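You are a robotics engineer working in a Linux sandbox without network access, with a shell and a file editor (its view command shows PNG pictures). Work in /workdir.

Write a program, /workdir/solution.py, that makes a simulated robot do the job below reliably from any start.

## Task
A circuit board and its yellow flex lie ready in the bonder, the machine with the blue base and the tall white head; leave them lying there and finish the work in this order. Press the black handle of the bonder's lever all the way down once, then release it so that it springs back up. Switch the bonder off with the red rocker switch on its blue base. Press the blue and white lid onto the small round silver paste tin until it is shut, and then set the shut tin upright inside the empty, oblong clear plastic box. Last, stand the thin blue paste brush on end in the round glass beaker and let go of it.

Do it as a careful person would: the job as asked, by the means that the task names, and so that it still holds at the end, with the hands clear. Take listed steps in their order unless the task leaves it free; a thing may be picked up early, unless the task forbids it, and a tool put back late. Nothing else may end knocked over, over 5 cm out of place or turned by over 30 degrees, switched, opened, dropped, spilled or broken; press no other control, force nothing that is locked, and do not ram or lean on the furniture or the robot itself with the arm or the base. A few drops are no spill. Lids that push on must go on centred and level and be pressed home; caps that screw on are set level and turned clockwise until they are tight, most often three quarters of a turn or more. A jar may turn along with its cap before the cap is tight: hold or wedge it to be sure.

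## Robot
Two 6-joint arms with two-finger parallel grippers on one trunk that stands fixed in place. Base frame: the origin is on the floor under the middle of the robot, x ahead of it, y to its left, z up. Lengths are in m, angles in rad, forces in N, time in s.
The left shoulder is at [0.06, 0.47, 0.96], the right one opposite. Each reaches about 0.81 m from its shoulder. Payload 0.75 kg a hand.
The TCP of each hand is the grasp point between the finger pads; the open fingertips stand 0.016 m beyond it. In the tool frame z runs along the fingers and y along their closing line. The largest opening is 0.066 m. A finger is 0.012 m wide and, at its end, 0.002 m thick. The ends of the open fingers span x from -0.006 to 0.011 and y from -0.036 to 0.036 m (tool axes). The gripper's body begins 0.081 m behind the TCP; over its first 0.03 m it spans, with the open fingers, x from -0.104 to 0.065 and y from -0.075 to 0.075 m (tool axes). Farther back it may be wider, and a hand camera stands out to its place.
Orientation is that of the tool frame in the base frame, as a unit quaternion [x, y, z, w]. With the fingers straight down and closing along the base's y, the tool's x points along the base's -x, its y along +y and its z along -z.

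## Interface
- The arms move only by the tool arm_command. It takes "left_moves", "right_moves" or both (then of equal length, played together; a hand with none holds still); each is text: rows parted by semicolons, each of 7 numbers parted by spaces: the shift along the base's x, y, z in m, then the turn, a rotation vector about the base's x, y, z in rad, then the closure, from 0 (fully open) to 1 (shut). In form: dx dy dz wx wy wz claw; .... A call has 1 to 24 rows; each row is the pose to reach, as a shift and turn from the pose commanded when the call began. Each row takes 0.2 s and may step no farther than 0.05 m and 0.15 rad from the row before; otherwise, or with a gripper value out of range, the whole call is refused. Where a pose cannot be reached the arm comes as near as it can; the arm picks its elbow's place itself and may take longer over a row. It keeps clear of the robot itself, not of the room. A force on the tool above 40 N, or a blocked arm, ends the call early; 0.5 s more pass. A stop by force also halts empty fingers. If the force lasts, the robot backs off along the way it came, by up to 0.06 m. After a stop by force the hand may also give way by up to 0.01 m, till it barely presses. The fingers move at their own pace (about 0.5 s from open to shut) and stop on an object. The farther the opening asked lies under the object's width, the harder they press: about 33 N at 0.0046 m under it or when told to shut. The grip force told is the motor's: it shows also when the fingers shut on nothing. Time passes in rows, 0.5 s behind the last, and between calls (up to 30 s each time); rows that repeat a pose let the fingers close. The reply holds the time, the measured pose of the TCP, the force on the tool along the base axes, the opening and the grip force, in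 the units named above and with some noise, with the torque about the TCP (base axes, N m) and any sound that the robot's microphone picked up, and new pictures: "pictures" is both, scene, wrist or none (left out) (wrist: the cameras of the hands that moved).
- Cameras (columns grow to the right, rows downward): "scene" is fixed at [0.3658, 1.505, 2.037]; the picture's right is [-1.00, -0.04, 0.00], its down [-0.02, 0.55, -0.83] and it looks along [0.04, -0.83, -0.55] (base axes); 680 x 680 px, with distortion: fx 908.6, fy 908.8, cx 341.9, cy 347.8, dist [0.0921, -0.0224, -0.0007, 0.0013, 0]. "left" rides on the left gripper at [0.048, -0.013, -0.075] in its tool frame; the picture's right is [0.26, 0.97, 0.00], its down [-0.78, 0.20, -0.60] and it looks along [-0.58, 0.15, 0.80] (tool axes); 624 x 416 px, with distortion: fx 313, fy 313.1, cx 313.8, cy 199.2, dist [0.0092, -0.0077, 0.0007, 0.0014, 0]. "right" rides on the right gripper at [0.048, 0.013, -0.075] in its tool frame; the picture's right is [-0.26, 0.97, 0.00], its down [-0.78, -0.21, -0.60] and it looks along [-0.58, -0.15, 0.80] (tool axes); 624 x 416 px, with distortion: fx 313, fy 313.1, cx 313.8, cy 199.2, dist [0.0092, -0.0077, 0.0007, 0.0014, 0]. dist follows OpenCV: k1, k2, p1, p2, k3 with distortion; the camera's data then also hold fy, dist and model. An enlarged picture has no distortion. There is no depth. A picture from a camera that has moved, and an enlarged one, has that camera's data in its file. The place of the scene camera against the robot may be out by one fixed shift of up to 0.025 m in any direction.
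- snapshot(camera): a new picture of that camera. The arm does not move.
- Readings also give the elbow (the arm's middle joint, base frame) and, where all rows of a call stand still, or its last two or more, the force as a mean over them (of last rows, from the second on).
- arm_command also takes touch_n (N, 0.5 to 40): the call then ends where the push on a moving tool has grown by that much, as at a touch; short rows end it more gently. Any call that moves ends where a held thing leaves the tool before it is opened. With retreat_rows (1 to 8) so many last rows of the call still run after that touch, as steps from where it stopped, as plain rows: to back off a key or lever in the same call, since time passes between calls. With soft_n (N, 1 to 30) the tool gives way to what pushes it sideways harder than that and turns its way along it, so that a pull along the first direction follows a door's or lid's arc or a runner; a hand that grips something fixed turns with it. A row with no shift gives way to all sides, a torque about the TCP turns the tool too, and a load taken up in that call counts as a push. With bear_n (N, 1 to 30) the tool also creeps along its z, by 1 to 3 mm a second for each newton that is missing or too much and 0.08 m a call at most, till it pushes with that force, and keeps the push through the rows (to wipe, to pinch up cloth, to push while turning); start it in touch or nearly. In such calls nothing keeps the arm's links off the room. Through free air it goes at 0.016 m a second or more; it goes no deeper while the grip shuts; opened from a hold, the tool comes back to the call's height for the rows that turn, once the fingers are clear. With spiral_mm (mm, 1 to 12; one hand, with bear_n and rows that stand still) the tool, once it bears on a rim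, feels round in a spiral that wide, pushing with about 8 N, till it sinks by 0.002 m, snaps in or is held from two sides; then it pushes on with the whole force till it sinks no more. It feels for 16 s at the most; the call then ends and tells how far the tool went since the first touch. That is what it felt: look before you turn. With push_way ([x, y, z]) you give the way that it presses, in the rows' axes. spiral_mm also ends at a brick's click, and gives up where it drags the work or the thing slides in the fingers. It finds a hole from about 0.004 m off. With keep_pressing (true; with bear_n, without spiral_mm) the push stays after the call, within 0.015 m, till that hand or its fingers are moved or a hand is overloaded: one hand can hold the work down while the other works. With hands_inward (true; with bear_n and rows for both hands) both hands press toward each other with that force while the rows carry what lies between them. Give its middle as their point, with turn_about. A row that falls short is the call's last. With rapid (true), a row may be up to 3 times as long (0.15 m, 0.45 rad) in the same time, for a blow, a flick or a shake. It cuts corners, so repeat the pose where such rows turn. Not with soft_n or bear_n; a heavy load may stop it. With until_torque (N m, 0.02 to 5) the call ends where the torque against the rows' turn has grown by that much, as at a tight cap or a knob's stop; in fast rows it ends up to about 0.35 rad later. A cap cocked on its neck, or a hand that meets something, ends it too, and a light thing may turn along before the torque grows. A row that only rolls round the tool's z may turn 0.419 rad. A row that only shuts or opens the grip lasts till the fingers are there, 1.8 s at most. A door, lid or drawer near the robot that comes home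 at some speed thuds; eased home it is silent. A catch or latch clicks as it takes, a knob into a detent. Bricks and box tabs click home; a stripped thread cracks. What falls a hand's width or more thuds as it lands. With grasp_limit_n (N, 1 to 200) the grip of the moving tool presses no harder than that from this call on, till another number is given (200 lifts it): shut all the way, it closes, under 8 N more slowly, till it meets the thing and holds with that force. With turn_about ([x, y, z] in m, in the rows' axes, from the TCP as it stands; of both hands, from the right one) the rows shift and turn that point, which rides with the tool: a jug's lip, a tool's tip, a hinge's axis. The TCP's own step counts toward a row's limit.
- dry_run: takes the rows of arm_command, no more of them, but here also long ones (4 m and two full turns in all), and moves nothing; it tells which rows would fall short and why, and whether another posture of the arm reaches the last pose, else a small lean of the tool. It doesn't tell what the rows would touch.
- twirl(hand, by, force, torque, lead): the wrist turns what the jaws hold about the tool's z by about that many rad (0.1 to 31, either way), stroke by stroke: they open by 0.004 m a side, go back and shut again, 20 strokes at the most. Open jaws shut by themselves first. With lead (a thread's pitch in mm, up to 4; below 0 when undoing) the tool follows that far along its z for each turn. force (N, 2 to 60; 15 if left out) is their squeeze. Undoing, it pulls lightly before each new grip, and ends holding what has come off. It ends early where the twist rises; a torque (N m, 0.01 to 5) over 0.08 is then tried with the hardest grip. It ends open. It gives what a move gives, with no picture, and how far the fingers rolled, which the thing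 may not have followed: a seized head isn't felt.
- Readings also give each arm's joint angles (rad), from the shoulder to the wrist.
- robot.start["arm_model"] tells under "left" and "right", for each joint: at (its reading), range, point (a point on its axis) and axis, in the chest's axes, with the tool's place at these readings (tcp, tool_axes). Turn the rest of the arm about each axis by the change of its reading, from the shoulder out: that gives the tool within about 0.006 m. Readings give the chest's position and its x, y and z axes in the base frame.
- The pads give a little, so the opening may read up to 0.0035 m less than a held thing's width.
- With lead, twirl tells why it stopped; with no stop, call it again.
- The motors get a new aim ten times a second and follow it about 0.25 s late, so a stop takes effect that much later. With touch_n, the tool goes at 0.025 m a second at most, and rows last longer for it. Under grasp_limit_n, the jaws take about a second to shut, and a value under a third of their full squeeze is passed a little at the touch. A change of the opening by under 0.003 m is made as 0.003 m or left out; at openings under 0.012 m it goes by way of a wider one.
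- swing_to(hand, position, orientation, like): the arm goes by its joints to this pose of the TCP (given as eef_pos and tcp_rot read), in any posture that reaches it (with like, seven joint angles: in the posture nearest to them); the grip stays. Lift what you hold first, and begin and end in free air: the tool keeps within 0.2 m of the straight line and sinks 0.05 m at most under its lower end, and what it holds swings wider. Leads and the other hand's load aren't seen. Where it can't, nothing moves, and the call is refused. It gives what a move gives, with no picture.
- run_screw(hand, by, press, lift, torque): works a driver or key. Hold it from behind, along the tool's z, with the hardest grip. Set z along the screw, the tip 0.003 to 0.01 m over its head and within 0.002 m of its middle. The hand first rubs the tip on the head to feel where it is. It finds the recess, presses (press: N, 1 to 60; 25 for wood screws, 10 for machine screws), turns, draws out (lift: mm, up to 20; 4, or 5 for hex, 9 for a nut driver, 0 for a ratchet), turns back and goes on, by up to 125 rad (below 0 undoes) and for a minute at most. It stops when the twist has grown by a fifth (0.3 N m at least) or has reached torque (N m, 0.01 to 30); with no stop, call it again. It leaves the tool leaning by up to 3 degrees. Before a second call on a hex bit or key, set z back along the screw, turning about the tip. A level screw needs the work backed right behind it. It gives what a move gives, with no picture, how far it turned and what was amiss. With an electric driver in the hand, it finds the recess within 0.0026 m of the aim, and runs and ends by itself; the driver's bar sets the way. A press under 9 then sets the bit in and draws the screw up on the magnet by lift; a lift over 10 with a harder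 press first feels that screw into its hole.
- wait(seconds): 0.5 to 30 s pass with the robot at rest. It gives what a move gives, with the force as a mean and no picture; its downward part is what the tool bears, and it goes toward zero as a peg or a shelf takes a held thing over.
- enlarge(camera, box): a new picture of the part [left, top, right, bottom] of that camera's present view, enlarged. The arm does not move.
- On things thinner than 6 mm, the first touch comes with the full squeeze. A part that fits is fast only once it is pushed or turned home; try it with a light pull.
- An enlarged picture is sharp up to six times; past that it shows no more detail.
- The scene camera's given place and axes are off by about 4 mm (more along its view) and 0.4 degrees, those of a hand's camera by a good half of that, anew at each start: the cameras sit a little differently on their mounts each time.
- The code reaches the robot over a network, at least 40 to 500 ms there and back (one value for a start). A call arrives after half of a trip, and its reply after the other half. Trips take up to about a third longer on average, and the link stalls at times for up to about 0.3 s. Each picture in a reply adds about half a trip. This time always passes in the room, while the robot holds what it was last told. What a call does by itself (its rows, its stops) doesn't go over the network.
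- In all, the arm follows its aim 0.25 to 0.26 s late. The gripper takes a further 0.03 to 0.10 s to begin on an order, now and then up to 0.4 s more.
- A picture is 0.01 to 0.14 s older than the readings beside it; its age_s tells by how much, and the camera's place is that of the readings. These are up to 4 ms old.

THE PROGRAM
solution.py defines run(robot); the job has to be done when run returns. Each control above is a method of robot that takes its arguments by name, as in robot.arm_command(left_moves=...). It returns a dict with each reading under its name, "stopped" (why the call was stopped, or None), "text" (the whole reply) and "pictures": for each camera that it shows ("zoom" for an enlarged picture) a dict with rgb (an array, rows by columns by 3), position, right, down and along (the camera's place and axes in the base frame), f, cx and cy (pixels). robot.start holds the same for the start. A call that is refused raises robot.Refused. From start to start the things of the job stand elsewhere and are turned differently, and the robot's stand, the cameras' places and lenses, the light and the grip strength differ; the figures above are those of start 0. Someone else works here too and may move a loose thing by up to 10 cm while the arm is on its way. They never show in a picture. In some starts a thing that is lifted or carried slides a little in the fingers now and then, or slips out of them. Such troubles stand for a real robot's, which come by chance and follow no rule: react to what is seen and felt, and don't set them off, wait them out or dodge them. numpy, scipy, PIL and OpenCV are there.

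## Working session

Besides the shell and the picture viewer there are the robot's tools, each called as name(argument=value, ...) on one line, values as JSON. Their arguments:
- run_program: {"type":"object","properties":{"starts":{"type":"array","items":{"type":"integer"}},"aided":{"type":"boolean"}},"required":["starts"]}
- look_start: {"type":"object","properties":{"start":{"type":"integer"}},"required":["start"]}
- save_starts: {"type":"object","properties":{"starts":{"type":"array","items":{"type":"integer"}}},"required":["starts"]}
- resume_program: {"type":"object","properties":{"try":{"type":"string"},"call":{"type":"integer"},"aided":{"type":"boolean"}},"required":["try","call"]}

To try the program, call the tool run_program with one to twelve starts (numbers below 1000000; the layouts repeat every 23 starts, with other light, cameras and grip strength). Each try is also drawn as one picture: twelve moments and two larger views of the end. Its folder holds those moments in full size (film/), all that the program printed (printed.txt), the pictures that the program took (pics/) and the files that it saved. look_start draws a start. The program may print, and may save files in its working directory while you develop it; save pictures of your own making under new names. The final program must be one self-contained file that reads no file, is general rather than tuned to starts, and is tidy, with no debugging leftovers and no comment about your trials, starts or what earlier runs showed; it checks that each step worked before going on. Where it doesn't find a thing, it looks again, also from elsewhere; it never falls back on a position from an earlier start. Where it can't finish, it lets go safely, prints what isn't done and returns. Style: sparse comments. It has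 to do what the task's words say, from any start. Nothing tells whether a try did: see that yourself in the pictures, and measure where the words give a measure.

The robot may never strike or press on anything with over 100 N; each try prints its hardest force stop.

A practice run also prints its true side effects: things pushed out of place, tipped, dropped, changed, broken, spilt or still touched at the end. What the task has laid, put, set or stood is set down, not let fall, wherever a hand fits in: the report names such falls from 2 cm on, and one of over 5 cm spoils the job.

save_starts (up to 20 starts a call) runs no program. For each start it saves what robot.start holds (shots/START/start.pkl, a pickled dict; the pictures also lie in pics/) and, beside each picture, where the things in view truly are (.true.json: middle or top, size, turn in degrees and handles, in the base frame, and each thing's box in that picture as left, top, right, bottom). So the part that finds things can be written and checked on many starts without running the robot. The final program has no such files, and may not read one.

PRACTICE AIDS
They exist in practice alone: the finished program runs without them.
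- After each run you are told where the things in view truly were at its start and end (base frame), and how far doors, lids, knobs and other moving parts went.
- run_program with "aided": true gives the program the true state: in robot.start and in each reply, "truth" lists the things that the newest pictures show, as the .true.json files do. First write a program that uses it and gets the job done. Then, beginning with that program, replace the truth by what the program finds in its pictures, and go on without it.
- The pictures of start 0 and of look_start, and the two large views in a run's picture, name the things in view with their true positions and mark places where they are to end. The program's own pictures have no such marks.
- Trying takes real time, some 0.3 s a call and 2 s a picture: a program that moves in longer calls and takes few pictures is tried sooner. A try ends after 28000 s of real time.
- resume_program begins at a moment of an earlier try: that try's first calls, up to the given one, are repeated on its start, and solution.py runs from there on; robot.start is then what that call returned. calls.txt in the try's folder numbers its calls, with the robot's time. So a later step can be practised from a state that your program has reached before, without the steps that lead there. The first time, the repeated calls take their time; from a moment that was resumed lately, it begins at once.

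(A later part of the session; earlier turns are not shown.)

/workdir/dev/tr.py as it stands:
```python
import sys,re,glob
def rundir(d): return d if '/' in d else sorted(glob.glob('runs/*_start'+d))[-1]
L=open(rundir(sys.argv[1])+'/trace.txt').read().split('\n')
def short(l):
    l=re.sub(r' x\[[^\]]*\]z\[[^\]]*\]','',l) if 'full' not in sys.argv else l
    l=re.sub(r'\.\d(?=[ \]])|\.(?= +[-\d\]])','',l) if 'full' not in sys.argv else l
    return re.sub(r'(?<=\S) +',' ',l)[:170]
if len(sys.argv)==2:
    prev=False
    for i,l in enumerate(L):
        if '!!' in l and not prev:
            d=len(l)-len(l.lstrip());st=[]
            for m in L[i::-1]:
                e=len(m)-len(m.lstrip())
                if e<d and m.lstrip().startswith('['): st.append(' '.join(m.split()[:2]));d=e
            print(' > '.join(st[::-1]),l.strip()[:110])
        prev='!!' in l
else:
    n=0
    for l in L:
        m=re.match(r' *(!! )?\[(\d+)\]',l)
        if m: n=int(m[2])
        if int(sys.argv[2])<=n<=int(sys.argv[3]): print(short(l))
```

```bash
cd /workdir && cat parts/40_find.py
```

```text
# ---------------------------------------------------------------- finding things

CELL, BORDER, LEVEL = 0.002, 50, 1e-4
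FIELD = np.array([[-0.29, -1.02], [-0.02, 0.1]])
NUDGES = np.vstack([np.outer([0, 0.008, -0.008], Z), circle(0.01, 6), np.outer([0.016, -0.016], Z), circle(0.02, 12)])
Fit = collections.namedtuple("Fit", "place axes in_view score")


def feature(view, name):
    """An image in which the thing's face, rim or handle is bright."""
    if name in LABELLED:
        return view.chroma(1, 2, 0.7)
    if name == "brush":
        red, _, blue = cv2.split(blur(view.rgb, 0.7))
        lost_in_glare = np.clip((blue - 247) / 5, 0, 1) * np.clip(np.minimum(red - 110, 250 - red) / 100, 0, 0.4)
        return view.chroma(2, 1, 0.7) + lost_in_glare
    if name == "tin":
        return view.chroma(0, 1)
    return np.log(blur(view.rgb[..., 0], 0.7) + 8) if name == "box" else -np.log(blur(view.rgb[..., 1], 0.6) + 8)


def votes(plan, seen, outlines, gap, contrast, ridge):
    """For each of the outlines and each cell of a plan, how much of it shows there as a ridge or a step."""
    def shifted(image, offset):
        return cv2.warpAffine(image, np.c_[np.eye(2), -offset[1::-1] / CELL], image.shape[::-1])

    responses = []
    for outward in circle(gap, 24)[:12 if ridge else 24]:
        inner, outer = shifted(plan, -outward), shifted(plan, outward)
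        rise = plan - np.maximum(inner, outer) if ridge else inner - outer
        response = np.clip(rise / contrast - 0.2, 0, 1) * shifted(seen, outward) * shifted(seen, -outward)
        responses.append((cv2.dilate(response, np.ones((3, 3))) * 3 + response) / 4 if ridge else response)
    rows, columns = np.array(plan.shape) - 2 * BORDER
    totals = np.zeros((len(outlines), rows, columns), np.float32)
    for total, outline in zip(totals, outlines):
        ways = tangents_of(outline)
        bins = np.round(np.arctan2(-ways[:, 0], ways[:, 1]) * 12 / np.pi).astype(int) % len(responses)
        for (i, j), k in zip(np.round(outline[:, :2] / CELL).astype(int) + BORDER, bins):
            total += responses[k][i:i + rows, j:j + columns]
    return totals / len(outlines[0])


def candidates(view, name, room):
    """The likeliest (place, yaw) of a loose thing on the free strip of the bench."""
    xs, ys = (low + (np.arange(2 * (round((high - low) / CELL) + 2 * BORDER)) / 2 - BORDER - 0.25) * CELL
              for low, high in FIELD.T)
    level = [HEIGHT[name] - SWITCH_HEIGHT]
    pixels = view.pixels(room.on_bonder(np.stack(np.meshgrid(xs, ys, level, indexing="ij"), axis=-1)[:, :, 0]))
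    yaws = np.arange(48) * np.pi / 48 if name in ("box", "brush") else np.zeros(1)

    def from_above(image):
        return cv2.resize(sample(image, pixels), None, fx=0.5, fy=0.5, interpolation=cv2.INTER_AREA)

    def tally(kind):
        outline = OUTLINE[kind][::2] * (0.72 if kind == "brush" else 1)
        gap, contrast, ridge = {"lid": (0.0025, 0.3, False), "tin": (0.004, 0.2, False), "box": (0.0055, 0.06, True),
                                "beaker": (0.0035, 0.12, True), "brush": (0.011, 0.25, True)}[kind]
        return votes(from_above(feature(view, kind)), from_above(view.free),
                     [outline @ rot(Z * yaw).T for yaw in yaws], gap, contrast, ridge)

    scores = tally("lid" if name in LABELLED else name)
    best = scores.max(axis=0)
    if name == "tin":
        best -= np.maximum(cv2.dilate(tally("lid")[0], np.ones((7, 7))) - 0.25, 0) * 2
    found = []
    for _ in range(3):
        i, j = np.unravel_index(blur(best, 0.8).argmax(), best.shape)
        if best[i, j] < 0.3:
            break
        place = room.on_bonder(np.r_[FIELD[0] + CELL * np.array([i, j]), -SWITCH_HEIGHT])
        yaw = room.yaw + yaws[scores[:, i, j].argmax()]
        found.append((place + (name == "brush") * heading(yaw) * (BRUSH_END - BRUSH_FERRULE) / 2, yaw))
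        cv2.circle(best, (int(j), int(i)), 20 if name in ("box", "brush") else 10, -1, -1)
    return found


def ridge_response(width, trough=0.0):
    """A bright line of that width; a dark one counts with the weight trough."""
    def response(profiles, step):
        smooth = ndimage.gaussian_filter1d(profiles, max(0.3 * width, 0.7) / step, axis=1)
        k = int(np.clip(1.2 * width / step, 2, 28))
        padded = np.pad(smooth, ((0, 0), (k, k)), mode="edge")
        rises = smooth - np.array([padded[:, :-2 * k], padded[:, 2 * k:]])
        return np.maximum(rises.min(axis=0), -trough * rises.max(axis=0))
    return response


def white_to_blue(profiles, step):
    return np.minimum(falling_edge(profiles[..., 0], step), 4 * falling_edge(profiles[..., 1], step))


def wall_response(widths):
    """The outer of two edges that lie that many pixels apart, with grey inside and green outside."""
    def response(profiles, step):
        def inward(values, pixels):
            places = np.arange(values.shape[1]) - np.reshape(pixels, (-1, 1)) / step
            return ndimage.map_coordinates(values, np.broadcast_arrays(np.arange(len(values))[:, None], places),
                                           order=1, mode="nearest")

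        edges = np.minimum(norm(falling_edge(profiles, step)), 0.6) + 0.01
        grey = ndimage.gaussian_filter1d(profiles[..., 0] - profiles[..., 1], 1 / step, axis=1)
        fall = inward(grey, 1.4 * widths + 2) - inward(grey, -0.4 * widths - 2)
        return np.sqrt(edges * inward(edges, widths)) * np.clip(fall / 0.2, 0, 1)
    return response


def fit_rim(view, name, place, frame, lean):
    """Fit a thing's rim or label near a guess. Gives a fit of its foot and axes, or None."""
    points, tangents = OUTLINE[name], tangents_of(OUTLINE[name])
    centre = place + HEIGHT[name] * frame[:, 2]

    def outline(x, size=1.0):
        turn = (rot(x[3:]) @ frame).T
        return centre + x[:3] + size * points @ turn, tangents @ turn

    scale = view.scale(centre)
    image, width, needed = feature(view, name), 0.0, 0.7
    if name in LABELLED:
        red = blur(view.rgb[..., 0], 0.7)
        white = max(np.percentile(sample(red, view.pixels(outline(np.zeros(6), 0.7)[0])), 70), 20)
        image, least, response = np.dstack([red / white, image]), 0.06, white_to_blue
    elif name == "tin" and TIN_WALL * scale < 4:
        least, response = 0.05, falling_edge
    elif name == "tin":
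        outer, inner = (view.pixels(outline(np.zeros(6), size)[0]) for size in (1, 1 - TIN_WALL / TIN_RADIUS))
        widths = np.abs(np.sum((outer - inner) * tangents_of(outer)[:, ::-1] * [1, -1], axis=1))
        image, least, response = np.log(blur(view.rgb, 0.7) + 6), 0.025, wall_response(widths)
        width = 1.3 * TIN_WALL * scale + 1
    elif name == "box":
        width = 0.004 * scale
        least, response = 0.02, ridge_response(width)
    else:
        width = 0.0018 * scale
        least, response = 0.06, ridge_response(width, 0.6 if width > 3 else 0.0)
        needed = 0.48 if width > 2.2 else 0.6
    reaches = [max(reach * scale, floor) + 1.2 * width for reach, floor in ((0.006, 5), (0.0027, 4), (0.0007, 3))]
    spread = np.array([0.01, 0.01, 0.01, lean, lean, 0.1 if name == "box" else LEVEL])
    x, confirmed, visible = fit_outline(view, image, outline, np.zeros(6), spread, reaches, least, response)
    if confirmed < max(0.15, needed * visible, min(0.3, 0.85 * visible)):
        return None
    if name == "tin":
        inside, outside = (sample(view.chroma(2, 1), view.pixels(outline(x, size)[0])) for size in (0.9, 1.1))
        if np.median(outside - inside) > 0.25:
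            return None
    frame = rot(x[3:]) @ frame
    return Fit(centre + x[:3] - HEIGHT[name] * frame[:, 2], frame, visible, confirmed / visible)


def fit_brush(view, middle, axis, normal, turn=0.12):
    """Fit the brush in a plane near a guess. Gives a fit of its middle and its one axis, or None."""
    along, across = np.arange(-75, 76) * 0.002, np.arange(-45, 46) * 0.001
    handle, _, bristles = parts = [(along > low) & (along < high) for low, high in itertools.pairwise(
        (-BRUSH_END, BRUSH_FERRULE, BRUSH_BRISTLES, BRUSH_END - 0.007))]
    colours = np.dstack([feature(view, "brush") / 0.2, view.chroma(0, 1, 0.7) / 0.2, view.chroma(0, 2, 0.7) / 0.5,
                         blur(view.rgb[..., 0], 0.7) / 30, view.rgb[..., 2]])
    fits = []
    for angle in np.arange(-turn, turn, 0.015):
        way = rot(normal * angle) @ axis
        points = middle + along[:, None, None] * way + across[:, None] * np.cross(normal, way)
        pixels = view.pixels(points)
        strip, seen = sample(colours, pixels), sample(view.free, pixels)
        flanks = np.maximum(np.roll(strip, 12, 1), np.roll(strip, -12, 1))
        ridge = np.clip(strip - flanks, 0, 1)[..., :4] * seen[..., None]
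        # Where glare bleaches the bench too, only its brightness tells the handle.
        bleached = (strip[..., 4] > 248) & (flanks[..., 4] > 240)
        ridge[..., 0] = np.maximum(ridge[..., 0], ridge[..., 3] * bleached)
        evidence = ridge + ndimage.gaussian_filter1d(ridge, 3, axis=1) - 0.6 * seen[..., None]
        score = sum(ndimage.correlate1d(evidence[..., k], part * 1.0, axis=0, mode="constant")
                    for k, part in enumerate(parts)) - (along[:, None] / 0.012) ** 2
        i, j = np.unravel_index(score.argmax(), score.shape)
        fits.append((score[i, j], points[i, j], way,
                     np.roll(ridge[:, j], 75 - i, 0) > 0.4, np.roll(seen[:, j], 75 - i)))
    score, middle, axis, shown, seen = max(fits, key=lambda fit: fit[0])
    whole = np.abs(along) < BRUSH_END
    if shown[handle, 0].mean() < max(0.06 if shown[bristles, 2].mean() > 0.5 else 0.2, 0.65 * seen[handle].mean()):
        return None
    return Fit(middle, axis, min(seen[whole].mean(), 0.5 + shown[bristles, 2].mean()), score)


def best_fit(fits, in_view):
    """The best of the fits with that much in view; a clear one ends the search."""
    best = None
    for fit in filter(None, fits):
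        if fit.in_view > in_view and (not best or fit.score > best.score):
            best = fit
            if best.score > 0.92:
                break
    return best


def measure(view, name, place, yaw, in_view=0.3, nudges=NUDGES[:1], least_score=0.0):
    """The place and yaw of a thing that rests near the guess, or None."""
    if view.shows(outline_of(name, place, yaw)).mean() < 0.8 * in_view:
        return None
    if name == "brush":
        middle, axis = place + BRUSH_RADIUS * Z, heading(yaw)
        fit = fit_brush(view, middle, axis, Z)
        if fit and (in_view > 0.5 or view.shows(outline_of(name, place, yaw)[-5:]).all()):
            turned = fit_brush(view, middle - (BRUSH_END - BRUSH_FERRULE) * axis, -axis, Z)
            fit = turned if turned and turned.in_view > 0.7 and turned.score > fit.score + 3 else fit
        return (fit.place - BRUSH_RADIUS * Z, bearing(fit.axes)) if fit and fit.in_view > in_view else None
    for lean in (LEVEL, 0.3) if name in LABELLED else (LEVEL,):
        fits = (fit_rim(view, name, place + nudge, rot(Z * yaw), lean) for nudge in nudges)
        fit = best_fit((fit for fit in fits if fit and abs(fit.place[2] - place[2]) < 0.02), in_view)
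        if fit and fit.score > least_score:
            return fit.place, bearing(fit.axes[:, 0])
    return None


def fit_handle(view, centre, yaw):
    """The middle of the lever's handle if it is near the guess, or None."""
    ring = circle(HANDLE_RADIUS, 24) @ rot(X * np.pi / 2)
    ends = np.vstack([ring + HANDLE_HALF * Y, ring - HANDLE_HALF * Y]) @ rot(Z * yaw).T
    hull = cv2.convexHull(view.pixels(centre + ends).astype(np.float32), clockwise=True, returnPoints=False)
    points = evenly(ends[hull[:, 0]], 90)
    reaches = np.maximum(np.array([0.014, 0.005, 0.002]) * view.scale(centre), 3)
    x, confirmed, _ = fit_outline(view, -np.log(blur(view.rgb.mean(axis=2), 1) + 12),
                                  lambda y: (y + points, tangents_of(points)), centre, np.full(3, 0.006), reaches, 0.08)
    return x if confirmed > 0.55 else None


def switch_spots(view, least_blue=0.5):
    """Pixels of whole red patches that are set in blue, the clearest first."""
    red, blue = view.chroma(0, 1), view.chroma(2, 0) - 2 * np.maximum(0.22 - view.chroma(2, 1), 0)
    mask = ((red > 0.5) & (view.chroma(1, 2) < 0.35) & (view.rgb[..., 0] > 30)).astype(np.uint8)
    _, _, stats, centres = cv2.connectedComponentsWithStats(cv2.morphologyEx(mask, cv2.MORPH_CLOSE, np.ones((5, 5))))
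    spots = []
    for area, centre in zip(stats[1:, 4], centres[1:]):
        around = centre + circle(1.25 * np.sqrt(area) + 2, 24)[:, :2]
        share = np.mean(sample(blue, around) > least_blue)
        if area >= 20 and share > 0.5 and sample(view.free, around).min() > 0.5:
            spots.append((share, centre))
    return [centre for _, centre in sorted(spots, key=lambda spot: -spot[0])]


def switch_marks(view, switch):
    """The places of the O and the I on the rocker, as if they lay level with its middle, or None."""
    steps = np.arange(-110, 111) * 0.0002
    grid = switch + steps[:, None, None] * X + steps[:, None] * Y
    redness = sample(view.chroma(0, 1), view.pixels(grid))
    red = (redness > max(0.3, 0.5 * np.percentile(redness, 96))).astype(np.uint8)
    count, labels, stats, _ = cv2.connectedComponentsWithStats(red)
    if count < 2:
        return None
    rocker = np.zeros_like(red)
    cv2.fillConvexPoly(rocker, cv2.convexHull(cv2.findNonZero(np.uint8(labels == 1 + stats[1:, 4].argmax()))), 1)
    labels, count = ndimage.label(ndimage.binary_fill_holes(cv2.erode(rocker, np.ones((5, 5))) > red))
    marks = sorted((labels == k for k in range(1, count + 1)), key=lambda mark: -mark.sum())[:2]
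    places = [grid[mark].mean(axis=0) for mark in marks]
    return places if count > 1 and 0.007 < norm(places[0] - places[1]) < 0.022 else None


def bonder_yaw(views, switch):
    """The turn of the line where the blue base stands on the green bench."""
    yaws = np.radians(np.arange(-60, 60, 0.25))
    grid = np.stack(np.meshgrid(BASE_FRONT + np.arange(-15, 21) * 0.002, np.linspace(-0.41, 0.03, 45),
                                [-SWITCH_HEIGHT], indexing="ij"), axis=-1)[:, :, 0]
    points, scores = switch + np.array([grid @ rot(Z * yaw).T for yaw in yaws]), 0
    for view in views:
        pixels = view.pixels(points)
        green = np.clip(np.minimum(0.25 - view.chroma(2, 1), view.chroma(1, 0) - 0.15) / 0.1, 0, 1)
        bench, seen = sample(green, pixels), sample(view.free, pixels)
        scores = scores + ((bench[:, :-3] - bench[:, 3:]) * seen[:, :-3] * seen[:, 3:]).sum(axis=2)
    return yaws[blur(scores, 1).max(axis=1).argmax()]


def locate_switch(views, least_blue):
    """The point where most of the views agree on seeing the switch, or None."""
    sights = [(view.position, view.rays(spot)) for view in views for spot in switch_spots(view, least_blue)[:2]]
    origins, rays = np.reshape(sights, (-1, 2, 3)).transpose(1, 0, 2)
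    across = np.eye(3) - rays[:, :, None] * rays[:, None]

    def meet(chosen):
        return np.linalg.solve(across[chosen].sum(axis=0), np.einsum("nij,nj->i", across[chosen], origins[chosen]))

    groups = [norm(np.einsum("nij,nj->ni", across, meet([i, j]) - origins)) < 0.006
              for i, j in itertools.combinations(range(len(rays)), 2)
              if norm(np.cross(rays[i], rays[j])) > 0.2 and norm(origins[i] - origins[j]) > 0.03]
    best = max(groups, key=np.sum, default=np.zeros(0))
    return meet(best) if best.sum() > 1 else None
```

```bash
cd /workdir && export PYTHONPATH=$PYTHONPATH:dev && python3 dev/see.py 500030:87,90,98,106,114,111 && python3 dev/tr.py 500030 114 200 | cut -c1-200 | grep -v "^ *-> None" | head -120; echo; python3 dev/tr.py 500031 | head; grep -n -A3 press_home runs/036_start500031/trace.txt | cut -c1-200
```

```text
    !! [114] Trouble('the tin is not where it was')
   -> False held ([366 167 927]) hold [ 4 -0 16] 0.054 click
  [115] survey .
   -> ()
  [115] look_past_load left tin .
   [115] travel left q-1.37,0.07,1.72,0.00,1.35,-1.38
   [117] survey .
    -> (tin)
  !! [117] Trouble('the tin does not keep its place')
 !! [117] Trouble('the tin does not keep its place')
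[117] recover
 [117] put_aside left
  [117] carry left (([291 93 885]) ([291 93 850]))
   [117] travel left q-1.04,0.43,1.51,0.02,1.23,-1.05
  [118] set_down left ([291 93 850])
   [124] let_go left 0.040
    [124] forget_load left
[126] shut_tin
 [126] fetch lid .
  [126] find_missing
  [126] find lid
   [126] sighting lid ([292 93 850] 0.005) 0.340
    [126] travel left q-1.22,0.19,1.20,0.00,1.75,-0.99
    [128] survey . lid
     -> (lid tin brush)
    [128] inspect left lid
     [128] examine left lid 0.300
      -> ([292 92 849] 0.005)
     -> ([292 92 849] 0.005)
    -> ([292 92 849] 0.005)
   -> ([292 92 849] 0.005)
  [129] pick left lid ([ 4 0 16]) (([292 92 884]) ([292 92 849]))
   [130] travel left q-1.03,0.41,1.53,0.00,1.21,-0.43
   [132] survey .
    -> (lid)
   [132] examine left lid 0.200
    -> ([291 93 849] 0.005)
   [134] examine left lid 0.200
    -> ([291 93 850 ] 0.005)
   [136] examine left lid 0.200
    -> ([290 93 850 ] 0.005)
   [138] examine left lid 0.200
    -> ([291 93 849] 0.005)
   [140] lift left 0.030
  -> left
 [141] remeasure left
 [142] bring left tin .
  [142] beside_tin left (([363 168 897]) ([363 168 862]))
   -> q-0.90,0.16,1.96,0.01,1.02,-0.30 held ([290 95 881 ]) hold [ 2 -0 15] 0.0545 click
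  [142] travel left q-0.90,0.16,1.96,0.01,1.02,-0.30
  [143] still_there left tin 0.600 0.025
   [143] inspect left tin 0.600
    [143] examine left tin 0.600
     -> ([365 171 850] -0.013) held ([288 199 877]) hold [ 2 -0 15] 0.0545 click
    -> ([365 171 850] -0.013) held ([288 199 877]) hold [ 2 -0 15] 0.0545 click
   -> True held ([288 199 877]) hold [ 2 -0 15] 0.0545 click
  [144] carry left (([365 171 894]) ([365 171 859]))
   [144] travel left q-0.80,0.34,1.62,0.01,1.18,-0.20
  [145] lift left 0.030
  [146] still_there left tin 0.150 0.005
   [146] inspect left tin 0.150
    [146] examine left tin 0.150
     -> ([365 171 848] -0.013) held ([363 171 923]) hold [ 2 -0 15] 0.0545 click
    -> ([365 171 848] -0.013) held ([363 171 923]) hold [ 2 -0 15] 0.0545 click
   -> True held ([363 171 923]) hold [ 2 -0 15] 0.0545 click
  -> (([365 171 893]) ([365 171 858])) held ([363 171 923]) hold [ 2 -0 15] 0.0545 click
 [147] line_up left [365 171 869] 0.001
  [147] remeasure left
  [153] remeasure left
 [154] press_home left [365 171 858] 20
  [162] remeasure left
  -> True held ([366 170 860]) hold [ 2 -0 14] 0.0545 snap
 [165] let_go left
  [165] forget_load left
[167] box_tin
 [167] fetch shut tin .
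  [167] find_missing
  [167] find shut tin
   [167] sighting shut tin ([365 171 848] -0.013) 0.340
    [167] travel left q-0.89,-0.01,1.43,0.00,1.73,-0.29
    [169] survey . shut tin
     -> (shut tin brush)
    [169] inspect left shut tin
     [169] examine left shut tin 0.300
      -> ([367 169 850] -0.013)
     -> ([367 169 850] -0.013)
    -> ([367 169 850] -0.013)
   -> ([367 169 850] -0.013)
  [170] pick left shut tin ([ 4 0 21 ]) (([367 169 885]) ([367 169 850]))
   [171] travel left q-0.79,0.35,1.59,0.00,1.19,-0.39
   [173] survey .
    -> (shut tin)
   [173] examine left shut tin 0.200
    -> ([366 170 850] -0.013)
   [175] examine left shut tin 0.200
    -> ([365 170 850] -0.013)
   [177] examine left shut tin 0.200
    -> ([365 170 850] -0.013)
   [179] examine left shut tin 0.200
    -> ([366 170 850] -0.013)
   [181] lift left 0.070
  -> left
 [182] remeasure left
 [184] bring left box .
  [184] carry left (([294 409 930]) ([294 409 855]))
   [184] travel left q-0.30,-0.29,2.26,0.01,1.19,0.07
  [185] lift left 0.030
  [186] still_there left box 0.150 0.025
   [186] inspect left box 0.150
    [186] examine left box 0.150
     -> ([294 411 849] 1.386) held ([290 411 960]) hold [ 4 -0 21] 0.0532 snap
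    -> ([294 411 849] 1.386) held ([290 411 960]) hold [ 4 -0 21] 0.0532 snap
   -> True held ([290 411 960]) hold [ 4 -0 21] 0.0532 snap
  -> (([294 411 928]) ([294 411 853])) held ([290 411 960]) hold [ 4 -0 21] 0.0532 snap
 [187] line_up left [294 411 928] 0.002
  [187] remeasure left
  [191] remeasure left
 [192] set_down left ([294 411 853]) 0.085
  [198] let_go left 0.085
   [198] forget_load left

78: [90] press_home left [485.  100.4 859.4] x[ 92.1 -38.9   0. ]z[  0.   0. 100.] 20
79-  [97] remeasure left
80-   -> None held ([486.9 102.1 864.2] x[ 93.  -36.6  -2.4]z[ 3.7  2.6 99.9]) hold [-6.  -0.9 16.3] 0.0546 
81-  -> False held ([486.6 102.1 864.1] x[ 92.6 -37.7  -3.1]z[ 4.   1.6 99.9]) hold [-6.  -0.9 16.3] 0.0546 
--
112: [112] press_home left [484.9 101.5 859.9] x[ 92.1 -38.9   0. ]z[  0.   0. 100.] 25
113-  [118] remeasure left
114-   -> None held ([484.3 101.8 859.8] x[ 92.  -39.1   0.5]z[ -0.5   0.  100. ]) hold [-6.1 -1.1 15.8] 0.0546 snap
115-  -> True held ([484.3 101.7 860.3] x[ 92.  -39.1   0.5]z[ -0.5   0.  100. ]) hold [-6.1 -1.1 15.8] 0.0546 snap
```

View /workdir/view/a.png

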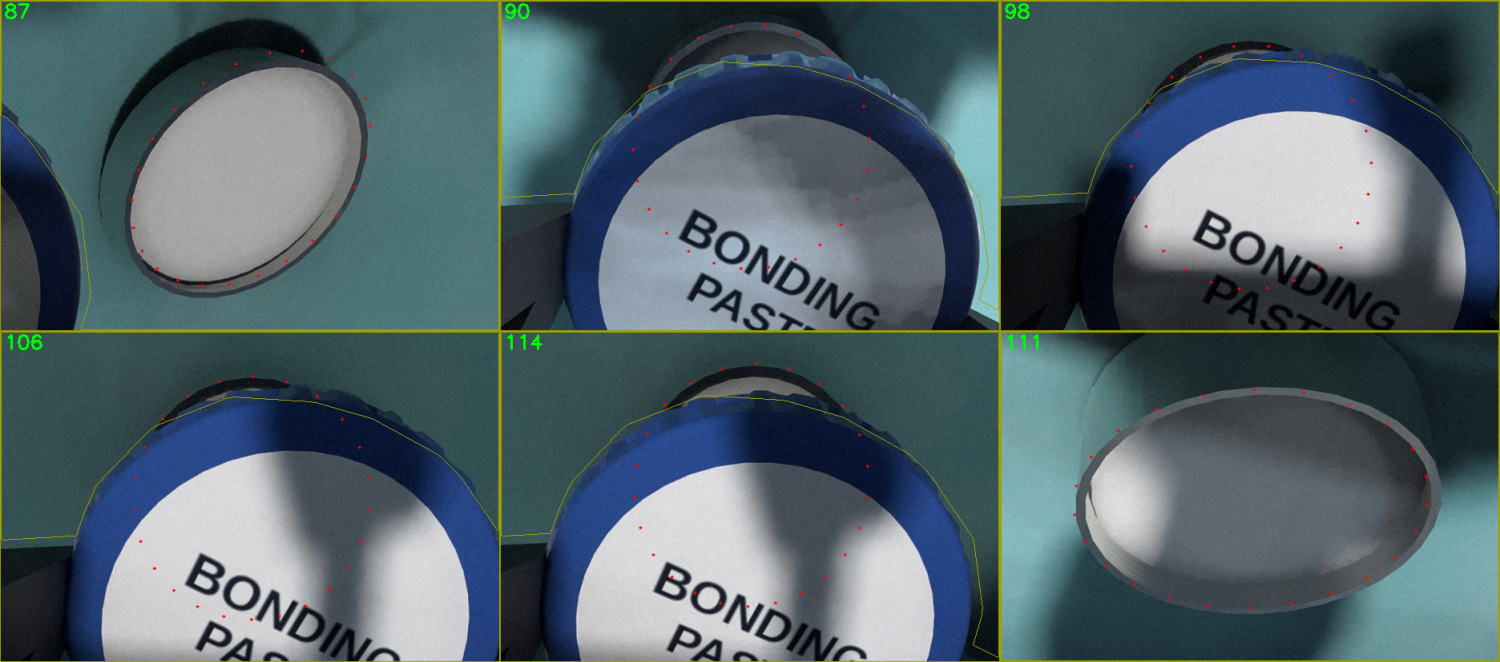

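```bash
cd /workdir && cat parts/30_hand.py
```

```text
# ---------------------------------------------------------------- one arm and its camera

OPEN = 0.066
PAD = np.array([0.0045, 0.0, 0.0])
FINGER = np.array([[0.0203, 0.0237, -0.04], [0.0092, -0.0004, 0.0154],
                   [-0.0007, -0.0007, 0.0147], [-0.0194, 0.0042, -0.04]])
KNUCKLE = np.array([[x, y, z] for x in (0.031, -0.025) for y in (0, 0.028) for z in (-0.036, -0.065)])
NO_LOAD = np.zeros((0, 4))
STIFFNESS = np.array([250.0, 145.0, 250.0, 80.0, 60.0, 15.0])


class Trouble(Exception):
    """A move or a step did not go as meant."""


def finger_parts(opening):
    return [(part + Y * opening / 2) * [1, side, 1] for part in (FINGER, KNUCKLE) for side in (-1, 1)]


class Hand:
    """An arm with its gripper and camera. Poses are true ones, as far as the calibration knows."""

    def __init__(self, robot, side):
        start = robot.start
        self.robot, self.side = robot, side
        self.told = Linkage(start["arm_model"][side], start["chest position"])
        self.arm = Linkage(start["arm_model"][side], start["chest position"])
        self.offsets = np.zeros(6)
        self.learnt_lag = np.zeros((2, 6))
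        self.claw, self.heard, self.hitch = 0.0, "", None
        self.held, self.hold, self.other = None, None, None
        self.read(start)
        self.home = self.angles
        self.aim = self.told.pose(self.angles + 0.3 * self.lag(self.angles, np.zeros(6)))[:2]
        axes = Rotation.from_quat(start[side + "_tcp_rot"]).as_matrix()
        picture = start["pictures"][side]
        self.told_lens = axes.T @ (picture["position"] - np.array(start[side + "_eef_pos"]))
        self.lens, self.lens_axes = self.told_lens, axes.T @ camera_axes(picture)

    @property
    def q(self):
        return self.angles + self.offsets

    @property
    def p(self):
        return self.arm.pose(self.q)[0]

    @property
    def axes(self):
        return self.arm.pose(self.q)[1]

    @property
    def parked(self):
        return np.abs(self.angles - self.home).max() < 0.1

    @property
    def held_pose(self):
        """Foot and axes of the held thing; hold is the tool's pose in that thing's frame."""
        frame = self.axes @ self.hold[1].T
        return self.p - frame @ self.hold[0], frame

    @property
    def load(self):
        if not self.held:
            return NO_LOAD
        body = body_of(self.held)
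        return np.c_[(body[:, :3] - self.hold[0]) @ self.hold[1], body[:, 3]]

    def read(self, reply):
        angles = np.delete(reply[self.side + "_joint angles"], 2) * self.told.signs
        miss = reply[self.side + "_eef_pos"] - self.told.pose(angles)[0]
        jacobian = self.told.jacobian(angles)
        self.angles = angles + jacobian.T @ np.linalg.solve(jacobian @ jacobian.T + 1e-3 * np.eye(3), miss)
        self.opening = reply[self.side + "_opening"]
        self.heard += reply.get("heard") or ""
        self.force = np.array(reply.get(self.side + "_mean force", reply[self.side + "_contact_force"]))

    def lag(self, angles, way):
        """How far the command must lie off a joint that rests (0) or moves either way (-1, 1)."""
        _, _, elbow, wrist = self.told.pose(angles)
        reach, forearm = norm((wrist - self.told.shoulder)[:2]), norm((wrist - elbow)[:2])
        sag = np.array([0, -0.034 * reach, -0.023 * forearm, 0, 0, 0])
        friction = np.array([0.002, 0.008 + 0.02 * reach, 0.009, 0.002, 0.003, 0.003])
        back, forth = self.learnt_lag
        return sag + way * friction + (back + forth) / 2 + way * (forth - back) / 2

    def send(self, path):
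        """Command a list of joint readings, cut into rows. Tells whether it ran to its end."""
        poses = [self.aim]
        for angles in path:
            (p0, axes0), (p1, axes1) = poses[-1], self.told.pose(angles)[:2]
            turn = rotvec(axes1 @ axes0.T)
            count = int(max(norm(p1 - p0) / 0.048, norm(turn) / 0.145)) + 1
            poses += [(p0 + (p1 - p0) * k / count, rot(turn * k / count) @ axes0) for k in range(1, count + 1)]
        for first in range(1, len(poses), 24):
            if not self.send_poses(poses[first:first + 24]):
                return False
        return True

    def send_poses(self, poses):
        rows = [np.r_[p - self.aim[0], rotvec(axes @ self.aim[1].T), self.claw] for p, axes in poses]
        text = ";".join(" ".join(f"{value:.6f}" for value in row) for row in rows)
        reply = self.robot.arm_command(**{self.side + "_moves": text})
        self.read(reply)
        self.aim = poses[-1]
        self.hitch = reply["stopped"] or ("a row fell short" if "out of reach" in reply["text"] else None)
        if self.hitch:
            self.learnt_lag = np.zeros((2, 6))
            torque = self.told.jacobian(self.angles, -HAND_LENGTH * Z).T @ self.force
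            self.aim = self.told.pose(self.angles + self.lag(self.angles, np.zeros(6)) - torque / STIFFNESS)[:2]
        elif "leant on" in reply["text"]:
            self.hitch = "it leant on something"
        return not self.hitch

    def follow(self, path, free=True):
        """Move through joint angles, leading each joint by its friction, and come to rest."""
        last, way, commands = self.angles, np.zeros(6), []
        for angles in np.array(path) - self.offsets:
            moved = np.abs(angles - last) > 0.001
            way, last = np.where(moved, np.sign(angles - last), way), np.where(moved, angles, last)
            commands.append(angles + self.lag(angles, way))
        if not self.send(commands + commands[-1:] * 2 + [angles + self.lag(angles, 0 * way)]):
            raise Trouble(f"{self.side} arm: {self.hitch}")
        if free:
            short = 0.6 * np.clip(angles - self.angles, -0.02, 0.02)
            shares = 0.3 + 0.7 * np.array([way < 0, way > 0])
            self.learnt_lag = np.clip(self.learnt_lag + shares * short, -0.06, 0.06)
            if norm(self.told.pose(angles)[0] - self.told.pose(self.angles)[0]) > 0.04:
                raise Trouble(f"the {self.side} arm is held back")

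    def relax(self):
        """Take the strain off whatever the hand bears on."""
        self.follow([self.q], free=False)

    def solve(self, p, axes, near=True):
        q = self.arm.solve(p, axes, self.q if near else None)
        if q is None:
            raise Trouble(f"a pose is out of the {self.side} arm's reach")
        return q

    def line(self, p, axes, step=0.012, free=True):
        p0, axes0 = self.p, self.axes
        turn = rotvec(axes @ axes0.T)
        count = int(max(norm(p - p0) / step, norm(turn) / 0.1)) + 1
        self.follow([self.solve(p0 + (p - p0) * t, rot(turn * t) @ axes0)
                     for t in np.arange(1, count + 1) / count], free)

    def settle(self, p, axes, within=0.001):
        learnt = self.learnt_lag
        for _ in range(7):
            if norm((self.p - p) * [1, 1, 0.5]) < within and norm(rotvec(self.axes @ axes.T)) < 0.015:
                return
            self.line(p, axes)
        if norm(self.p - p) > 0.003:
            self.learnt_lag = learnt
            self.relax()

    def touch_down(self, p, axes, steps=9):
        """Sink over p in short steps until something bears the hand."""
        def sinks(depth):
            height = self.p[2]
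            self.line(np.r_[p[:2], height - depth], axes, 0.004, free=False)
            return height - self.p[2] > depth / 4

        for _ in range(steps):
            if not sinks(0.006) and not sinks(0.01):
                break
        self.relax()

    def grip(self, opening):
        self.claw = float(np.clip(1 - opening / OPEN, 0, 1))
        if not self.send_poses([self.aim] * 3) and not self.send_poses([self.aim] * 3):
            raise Trouble(f"{self.side} fingers: {self.hitch}")

    def push(self, strains, point):
        """For each (posture, force) in turn, command the strain with which that point of the tool bears down."""
        return self.send([q - self.offsets + self.lag(q - self.offsets, np.zeros(6))
                          - self.arm.jacobian(q, point)[2] * force / STIFFNESS for q, force in strains])

    def sight(self, picture=None, at_load=False):
        """The camera's view in the tool frame, with the fingers and the load masked."""
        view = View(picture or self.robot.start["pictures"][self.side], self.lens, self.lens_axes)
        margin = 0.0012 * view.scale(PAD)
        for part in finger_parts(self.opening):
            view.hide(part, margin)
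        if self.held and not at_load:
            load = self.load
            view.hide(np.vstack([load[:, :3] + load[:, 3:] * way @ self.hold[1]
                                 for way in itertools.product((-0.8, 0.8), (-0.8, 0.8), (-1, 1))]), margin)
        return view

    def view(self, picture, angles, at_load=False):
        p, axes = self.arm.pose(angles + self.offsets)[:2]
        view = self.sight(picture, at_load)
        view.position, view.axes = p + axes @ self.lens, axes @ self.lens_axes
        return view

    def snapshot(self):
        return self.robot.snapshot(camera=self.side)["pictures"][self.side]

    def look(self, points=None, at_load=False):
        """A new view, enlarged about the points if any are given."""
        if points is None:
            picture = self.snapshot()
        else:
            box = self.sight().frame((points - self.p) @ self.axes)
            picture = self.robot.enlarge(camera=self.side, box=box)["pictures"]["zoom"]
        view = self.view(picture, self.angles, at_load)
        for part in finger_parts(self.other.opening):
            corners = self.other.p + part @ self.other.axes.T
            if ((corners - view.position) @ view.axes[:, 2]).min() > 0.1:
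                view.hide(corners, 0.005 * view.scale(corners[0]))
        return view

    def calibrate_lens(self, pictures):
        """Place the camera against the open fingers by their outline."""
        points, tangents = [], []
        for side in (-1, 1):
            corners = (FINGER + Y * OPEN / 2) * [1, side, 1]
            for a, b, span in zip(corners, corners[1:], ((0.35, 0.95, 20), (0.2, 0.8, 10), (0.05, 0.8, 20))):
                points += [a + t * (b - a) for t in np.linspace(*span)]
                tangents += [side * unit(b - a)] * span[2]
        points, tangents, shifts = np.array(points), np.array(tangents), []
        for picture in pictures:
            view = View(picture, self.told_lens, self.lens_axes)
            x, confirmed, _ = fit_outline(
                view, -np.sqrt(blur(view.rgb[..., 1], 0.7) + 25), lambda y: (points @ rot(y[3:]).T + y[:3], tangents),
                np.zeros(6), np.repeat([0.002, 0.003], 3), (22, 9, 4), 0.4)
            if confirmed > 0.75:
                shifts.append(x[:3] + np.cross(x[3:], FINGERTIP * Z))
        if shifts:
            self.lens = self.told_lens - np.median(shifts, axis=0)

    def calibrate_joints(self, pictures, angles):
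        """Find the joints' reading offsets from how the room moves between the pictures."""
        first, second, first_rays, second_rays = matched_rays(list(map(self.view, pictures, angles)))
        spread = np.r_[0.001, 0.008, 0.012, 0.05, 0.05, 0.05, np.full(angles.size, 0.0008)]

        def residuals(x, slack):
            poses = [self.told.pose(a) for a in angles + x[:6] + x[6:].reshape(-1, 6)]
            places = np.array([p + axes @ self.lens for p, axes, _, _ in poses])
            turns = np.array([axes @ self.lens_axes for _, axes, _, _ in poses])
            a = np.einsum("nij,nj->ni", turns[first], first_rays)
            b = np.einsum("nij,nj->ni", turns[second], second_rays)
            base = places[second] - places[first]
            na, nb = np.cross(base, a), np.cross(base, b)
            miss = np.sum(na * b, axis=1) / np.hypot(norm(na), norm(nb)) / slack
            return np.r_[np.sign(miss) * np.sqrt(np.log1p(miss ** 2)), x / spread]

        x = np.zeros(len(spread))
        for slack in (0.02, 0.005, 0.0015):
            x = least_squares(residuals, x, args=(slack,), x_scale=spread, max_nfev=12).x
        self.offsets = x[:6]
        drift = self.told.pose(self.home + self.offsets)[0] - self.told.pose(self.home)[0]
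        self.arm.shoulder = self.told.shoulder - drift


def matched_rays(views):
    """Pairs of rays (camera axes) on which two of the views see the same feature."""
    sift, matcher, features = cv2.SIFT_create(600, contrastThreshold=0.015), cv2.BFMatcher(), []
    for view in views:
        mask = cv2.erode(view.free.astype(np.uint8), np.ones((11, 11), np.uint8))
        keys, marks = sift.detectAndCompute(view.rgb.mean(axis=2).astype(np.uint8), mask)
        sharp = [i for i, key in enumerate(keys) if key.size < 12]
        pixels = np.array([keys[i].pt for i in sharp]).reshape(-1, 2) - 0.25
        features.append((view.rays(pixels) @ view.axes, marks[sharp] if len(sharp) > 8 else None))
    pairs = []
    for i, j in itertools.combinations(range(len(views)), 2):
        (rays_i, marks_i), (rays_j, marks_j) = features[i], features[j]
        if marks_i is None or marks_j is None or norm(views[i].position - views[j].position) < 0.02:
            continue
        base = unit(views[j].position - views[i].position)
        for best, other in matcher.knnMatch(marks_i, marks_j, k=2):
            a, b = rays_i[best.queryIdx], rays_j[best.trainIdx]
            if best.distance < 0.7 * other.distance and abs(
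                    np.linalg.det([base, views[i].axes @ a, views[j].axes @ b])) < 0.1:
                pairs.append((i, j, a, b))
    if len(pairs) < 30:
        raise Trouble("a hand camera sees too little to be calibrated")
    return map(np.array, zip(*pairs))
```

```bash
cd /workdir && cat parts/50_room.py; cat parts/00_head.py parts/05_sizes.py
```

```text
# ---------------------------------------------------------------- free space

ESCAPES = ((0.05, 0.0), (0.05, 0.03), (0.11, 0.0), (0.11, 0.04), (0.03, 0.09), (0.1, 0.12), (0.17, 0.1))
STRAY = 0.1


class Room:
    """What is known of the bench, and moves that keep clear of it."""

    def __init__(self, hands):
        self.hands = hands
        self.switch, self.yaw = None, 0.0
        self.things, self.lost = {}, {}
        self.standing = False
        self.loose = ["lid", "tin", "box", "brush", "beaker"]

    @property
    def height(self):
        return self.switch[2] - SWITCH_HEIGHT

    def on_bonder(self, point):
        return self.switch + np.asarray(point) @ rot(Z * self.yaw).T

    def chart(self, views):
        """Put each loose thing where most of the views confirm it."""
        self.things = {}
        for name in self.loose:
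            guesses = [(view, place, yaw) for view in views for place, yaw in candidates(view, name, self)[:2]
                       if all(norm(place - taken) > 0.035 for taken, _ in self.things.values())]
            sightings = list(filter(None, (measure(view, name, place, yaw, 0.7) for view, place, yaw in guesses)))
            support = [sum(found is not None and norm(found[0] - place) < 0.015
                           for found in (measure(view, name, place, yaw) for view in views))
                       for place, yaw in sightings]
            if max(support, default=0) > 1:
                self.things[name] = sightings[np.argmax(support)]

    def survey(self, view, sought=None):
        """Note where the view shows the loose things now, if not too aslant, and tell which it shows."""
        seen = []
        for name in self.loose:
            known = self.things.get(name)
            if not (known or name == sought) or name == "brush" and self.standing:
                continue
            found = known and measure(view, name, *known, 0.5 if name == sought else 0.4)
            stays = found or known and name != "brush" and measure(view, name, *known, 0.2, least_score=0.8)
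            needed = 0.55 if name == sought else 0.65 if name == "beaker" else 0.8
            for place, yaw in () if stays else candidates(view, name, self):
                if not found and (not known or norm(place - known[0]) < 0.15):
                    found = measure(view, name, place, yaw, 0.5 if name == "box" else 0.7, least_score=needed)
            if found and unit(view.position - found[0] - HEIGHT[name] * Z)[2] > 0.3:
                self.things[name] = found
                seen.append(name)
        return seen

    def lose(self, name):
        """Forget a thing's place, and keep clear of all about it until the thing is found again."""
        self.lost[name] = self.things.pop(name)
        raise Trouble(f"the {name} is not where it was")

    def obstacles(self, hand, without=()):
        def fixed(low, high):
            return block(self.on_bonder(np.add(low, high) / 2), self.yaw, np.subtract(high, low) / 2)

        knob = HANDLE + Y * (PIVOT - HANDLE)
        shapes = {
            "base": [fixed((BASE_FRONT, -0.43, -0.06), (0.25, 0.05, 0.0))],
            "handle": [rod(self.on_bonder(HANDLE - 0.04 * Y), self.on_bonder(knob), HANDLE_RADIUS + 0.002)],
            "machines": [rod(self.on_bonder(knob), self.on_bonder(PIVOT), 0.008),
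                         fixed((0.035, -0.43, -0.06), (0.25, 0.05, 0.015)),
                         fixed((0.038, -0.25, 0.18), (0.25, -0.13, 0.305)),
                         fixed((0.065, -0.27, 0.0), (0.25, -0.14, 0.26)),
                         fixed((0.0, -0.9, -0.06), (0.25, -0.43, -0.005)),
                         fixed((-0.025, -1.3, -0.06), (0.25, -0.9, 0.03)),
                         fixed((0.12, -0.9, -0.06), (0.25, -0.43, 0.16)),
                         fixed((0.01, 0.1, -0.06), (0.25, 0.32, 0.36)),
                         fixed((0.1, -1.4, 0.42), (0.4, 0.4, 0.7))],
            "stand": [block(hand.told.shoulder * [0, 0, 1] - 0.25 * Z, 0, np.array([0.2, 0.65, 0.125]))]}
        for name, (place, yaw) in self.things.items():
            if name == "brush" and self.standing:
                shapes[name] = [rod(place + 0.04 * Z, place + 0.2 * Z + side, 0.015) for side in circle(0.085, 10)]
            elif name == "brush":
                shapes[name] = [rod(*outline_of(name, place, yaw)[[0, -1]], BRUSH_RADIUS)]
            elif name == "box":
                shapes[name] = [tub(place, yaw, BOX_HALF, BOX_CORNER, 0.004, BOX_HEIGHT)]
            elif name == "beaker":
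                shapes[name] = [tub(place, yaw, BEAKER_RADIUS, BEAKER_RADIUS, 0.005, BEAKER_HEIGHT)]
            else:
                shapes[name] = [post(place, LID_RADIUS, HEIGHT[name])]
        shapes["lost things"] = [post(place, STRAY + norm(OUTLINE[name]).max(), HEIGHT[name])
                                 for name, (place, _) in self.lost.items() if name not in self.things]
        for other in self.hands:
            shapes["stand"].append(post(other.arm.shoulder, 0.06, 0.03))
            if other is not hand:
                p, axes, elbow, wrist = other.arm.pose(other.q)
                shapes["other arm"] = [rod(other.arm.shoulder, elbow, 0.06), rod(elbow, wrist, 0.06),
                                       rod(wrist, p, 0.07), rod(wrist, p + axes @ [-0.1, 0, -0.11], 0.05)]
        return [shape for name, group in shapes.items() if name not in without for shape in group]

    def clearance(self, hand, q, shapes, opening=OPEN, working=False):
        """Least gap between the arm and the shapes. At work the fingertips and the load may be on the bench."""
        p, axes, elbow, wrist = hand.arm.pose(q)
        balls = np.vstack([hand_balls(opening, hand.told_lens[1]), NO_LOAD if working else hand.load])
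        points = np.vstack([np.linspace(elbow, wrist, 8), p + balls[:, :3] @ axes.T])
        radii = np.r_[np.full(8, 0.045), balls[:, 3]]
        over_bench = points[:, 2] - radii - self.height
        fingers = np.r_[np.zeros(8, bool), balls[:, 2] > -0.03]
        bracket = np.r_[np.zeros(8, bool), balls[:, 0] < -0.06] & ~fingers
        gaps = [(over_bench[~fingers] if working else over_bench).min(),
                2 * (rod(elbow, wrist, 0.022)(points[bracket]) - radii[bracket]).min(),
                (rod(hand.arm.shoulder, elbow, 0.04)(points[8:]) - radii[8:]).min()]
        return min(gaps + [(shape(points) - radii).min() for shape in shapes])

    def posture(self, hand, p, axes, reserve=0.5, bend=0.43):
        """Joint angles for a pose that stay off the limits, the full stretch and the straight wrist."""
        q = hand.arm.solve(p, axes)
        if q is None:
            return None
        angles = q - hand.offsets
        play = min((angles - hand.arm.low).min(), (hand.arm.high - angles).min())
        return q if q[2] - ELBOW_OFFSET > bend and min(q[4] / 0.3, play / 0.12) > reserve else None

    def route(self, hand, goal):
        shapes, start = self.obstacles(hand), hand.q
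        opening = round(hand.opening, 2)

        def gap(q):
            return self.clearance(hand, q, shapes, opening)

        ends = [(hand.arm.pose(q)[0], gap(q) - 0.003) for q in (start, goal)]

        def clear(a, b):
            for q in np.linspace(a, b, int(np.abs((b - a) * [3, 3, 2, 1, 1, 1]).max() / 0.1) + 2):
                p = hand.arm.pose(q)[0]
                if gap(q) < min(margin, *(least + 4 * margin * norm(p - end) for end, least in ends)):
                    return False
            return True

        def escapes(q):
            p, axes = hand.arm.pose(q)[:2]
            shifts = [up * Z - back * heading(q[0]) for up, back in ESCAPES] + [-0.08 * axes[:, 2]]
            found = [self.posture(hand, p + shift, axes) for shift in shifts]
            found += [np.r_[q[0], -0.3, 1.75, wrist] for wrist in (q[3:], (0, 1.5, q[5]), (0, 1.5, 0))]
            return [q] + [via for via in found if via is not None and clear(q, via)]

        for margin in (0.03, 0.015, 0.005):
            if clear(start, goal):
                return [start, goal]
            ways = [[start, a, b, goal] for a, b in itertools.product(escapes(start), escapes(goal))]
            for way in sorted(ways, key=lambda w: norm(np.diff(w, axis=0)).sum()):
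                if clear(way[1], way[2]):
                    return way
        raise Trouble(f"the {hand.side} arm finds no clear way")

    def travel(self, hand, goal):
        way, path = self.route(hand, goal), []
        for a, b in zip(way, way[1:]):
            poses = [hand.arm.pose(q) for q in np.linspace(a, b, 9)]
            rows = max(max(norm(t[0] - s[0]) / 0.032, norm(rotvec(t[1] @ s[1].T)) / 0.125)
                       for s, t in zip(poses, poses[1:]))
            path += list(np.linspace(a, b, int(max(8 * rows, np.abs(b - a).max() / 0.15)) + 2)[1:]) + [b]
        hand.follow(path)

    def rate(self, hand, poses, shapes, opening=OPEN):
        """How well the arm can work at all of the poses; below 0 it can't. A plan keeps more in reserve."""
        worst = np.inf
        for p, axes in poses:
            q = self.posture(hand, p, axes, *((0.55, 0.24) if hand.held else (1, 0.44)))
            gap = -1 if q is None else self.clearance(hand, q, shapes, opening, working=True)
            if gap < (-0.003 if hand.held else 0.003):
                return -1
            bend = q[2] - ELBOW_OFFSET
            worst = min(worst, min(gap / 0.025, 1) + min(bend, 0.8) + 2 * min(bend - 0.6, 0) + 0.4 * min(q[4], 0.7)
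                        + 0.05 * (6 - abs(q[3]) - abs(q[5])))
        return worst

    def viewpoint(self, hand, points, distance, leans=(0.0, 0.25, 0.5), toward=None, above=0.0, facing=(0.7 * Z,)):
        """A posture near the present one from which the hand's camera sees the points from about that far.

        The line of sight should have at least as long a part along each facing vector as that is long.
        """
        sight, shapes, middle = hand.sight(), self.obstacles(hand), points.mean(axis=0)
        spots = np.array(list(itertools.product((0.2, 0.35, 0.5, 0.65, 0.8), (0.1, 0.2, 0.3, 0.5, 0.7)))) * sight.size
        offsets = np.vstack([sight.position + sight.rays(spots) * distance * k for k in (1, 1.25, 1.6)])
        radial, options = bearing(middle - hand.arm.shoulder), []
        toward = hand.q if toward is None else toward
        for axes in [hand.arm.pose(toward)[1]] + [attitude(radial + turn, lean) for lean in leans
                                                  for turn in np.arange(-4, 5) * 0.4]:
            places = middle - offsets @ axes.T
            shares = sight.shows((points - places[:, None]) @ axes).mean(axis=1)
            for p, ray, share in zip(places, (offsets - sight.position) @ axes.T, shares):
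                q = self.posture(hand, p, axes, 1) if share > max(0.4, shares.max() - 0.25) else None
                if q is not None and p[2] > self.height + above:
                    askew = sum(max(norm(way) - abs(unit(way) @ unit(ray)), 0) for way in facing)
                    options.append((3 * (1 - share) + 0.5 * norm(ray) / distance + 5 * askew
                                    + 0.3 * norm((q - toward) * [2, 2, 1, 1, 1, 1]), q))
        for _, q in sorted(options, key=lambda option: option[0]):
            if self.clearance(hand, q, shapes, round(hand.opening, 2)) > min(0.035, distance / 8):
                return q
        raise Trouble(f"the {hand.side} camera finds no place to look from")
"""Work the bonder, shut and box the paste tin, and stand the brush in the beaker."""
import collections
import functools
import itertools

import cv2
import numpy as np
from scipy import ndimage
from scipy.optimize import least_squares
from scipy.spatial.transform import Rotation

X, Y, Z = np.eye(3)
FINGERS_DOWN = np.diag([-1.0, 1.0, -1.0])


def unit(v):
    v = np.asarray(v, float)
    return v / np.linalg.norm(v, axis=-1, keepdims=True)


def norm(v):
    return np.linalg.norm(v, axis=-1)


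def rot(vector):
    return cv2.Rodrigues(np.asarray(vector, float))[0]


def rotvec(matrix):
    return Rotation.from_matrix(matrix).as_rotvec()


def heading(angle):
    return np.array([np.cos(angle), np.sin(angle), 0.0])


def bearing(v):
    return np.arctan2(v[1], v[0])


def wrap(angle, period=2 * np.pi):
    return (angle + period / 2) % period - period / 2


def attitude(yaw, lean, roll=0.0):
    """Tool axes with the fingers leaning from straight down toward the heading yaw."""
    return rot(Z * yaw) @ rot(-Y * lean) @ FINGERS_DOWN @ rot(Z * roll)


def turn_onto(a, b):
    """The least turn that takes the direction a onto b."""
    axis = np.cross(a, b)
    return rot(axis * np.arctan2(norm(axis), a @ b) / max(norm(axis), 1e-12))


# ---------------------------------------------------------------- sizes of the things

LID_RADIUS, LID_HEIGHT, LABEL_RADIUS = 0.028, 0.009, 0.02305
TIN_RADIUS, TIN_WALL, TIN_HEIGHT, SHUT_HEIGHT = 0.0249, 0.0013, 0.016, 0.0185
BOX_HALF, BOX_CORNER, BOX_HEIGHT, BOX_FLOOR = np.array([0.077, 0.0413]), 0.022, 0.06, 0.004
BEAKER_RADIUS, BEAKER_HEIGHT, BEAKER_FLOOR = 0.0343, 0.094, 0.006
BRUSH_END, BRUSH_FERRULE, BRUSH_BRISTLES, BRUSH_RADIUS = 0.1125, 0.052, 0.082, 0.0045

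# The bonder's parts, from its switch: x toward its back, y to the left, z up.
SWITCH_HEIGHT, BASE_FRONT = 0.055, -0.03
HANDLE, HANDLE_RADIUS, HANDLE_HALF = np.array([-0.045, -0.288, 0.339]), 0.0117, 0.044
PIVOT, LEVER_TRAVEL = np.array([0.105, -0.258, 0.234]), np.radians(62)


def circle(radius, count=72):
    angles = (np.arange(count) + 0.01) * 2 * np.pi / count
    return radius * np.c_[np.cos(angles), np.sin(angles), np.zeros(count)]


def evenly(ring, count):
    ring = np.vstack([ring, ring[:1]])
    run = np.r_[0, np.cumsum(norm(np.diff(ring, axis=0)))]
    return np.array([np.interp(np.arange(count) * run[-1] / count, run, column) for column in ring.T]).T


def tangents_of(ring):
    return unit(np.roll(ring, -1, axis=0) - np.roll(ring, 1, axis=0))


# Each loose thing's outline, about its foot. The brush's x runs toward the bristles.
HEIGHT = {"lid": LID_HEIGHT, "tin": TIN_HEIGHT, "shut tin": SHUT_HEIGHT,
          "box": BOX_HEIGHT, "beaker": BEAKER_HEIGHT, "brush": BRUSH_RADIUS}
OUTLINE = {"lid": circle(LABEL_RADIUS), "tin": circle(TIN_RADIUS), "shut tin": circle(LABEL_RADIUS),
           "box": evenly(circle(BOX_CORNER) + np.sign(circle(1)) * np.r_[BOX_HALF - BOX_CORNER, 0], 96),
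           "beaker": circle(BEAKER_RADIUS), "brush": np.outer(np.linspace(-BRUSH_END, BRUSH_END, 45), X)}
LABELLED = ("lid", "shut tin")


def outline_of(name, place, yaw=0.0):
    return place + HEIGHT[name] * Z + OUTLINE[name] @ rot(Z * yaw).T


def body_of(name):
    """Balls (x, y, z, radius) that cover a thing that can be carried."""
    radius = BRUSH_RADIUS if name == "brush" else HEIGHT[name] / 2
    centres = (OUTLINE[name][::2] if name == "brush" else circle(LID_RADIUS - radius, 16)) + radius * Z
    return np.c_[centres, np.full(len(centres), radius)]
```

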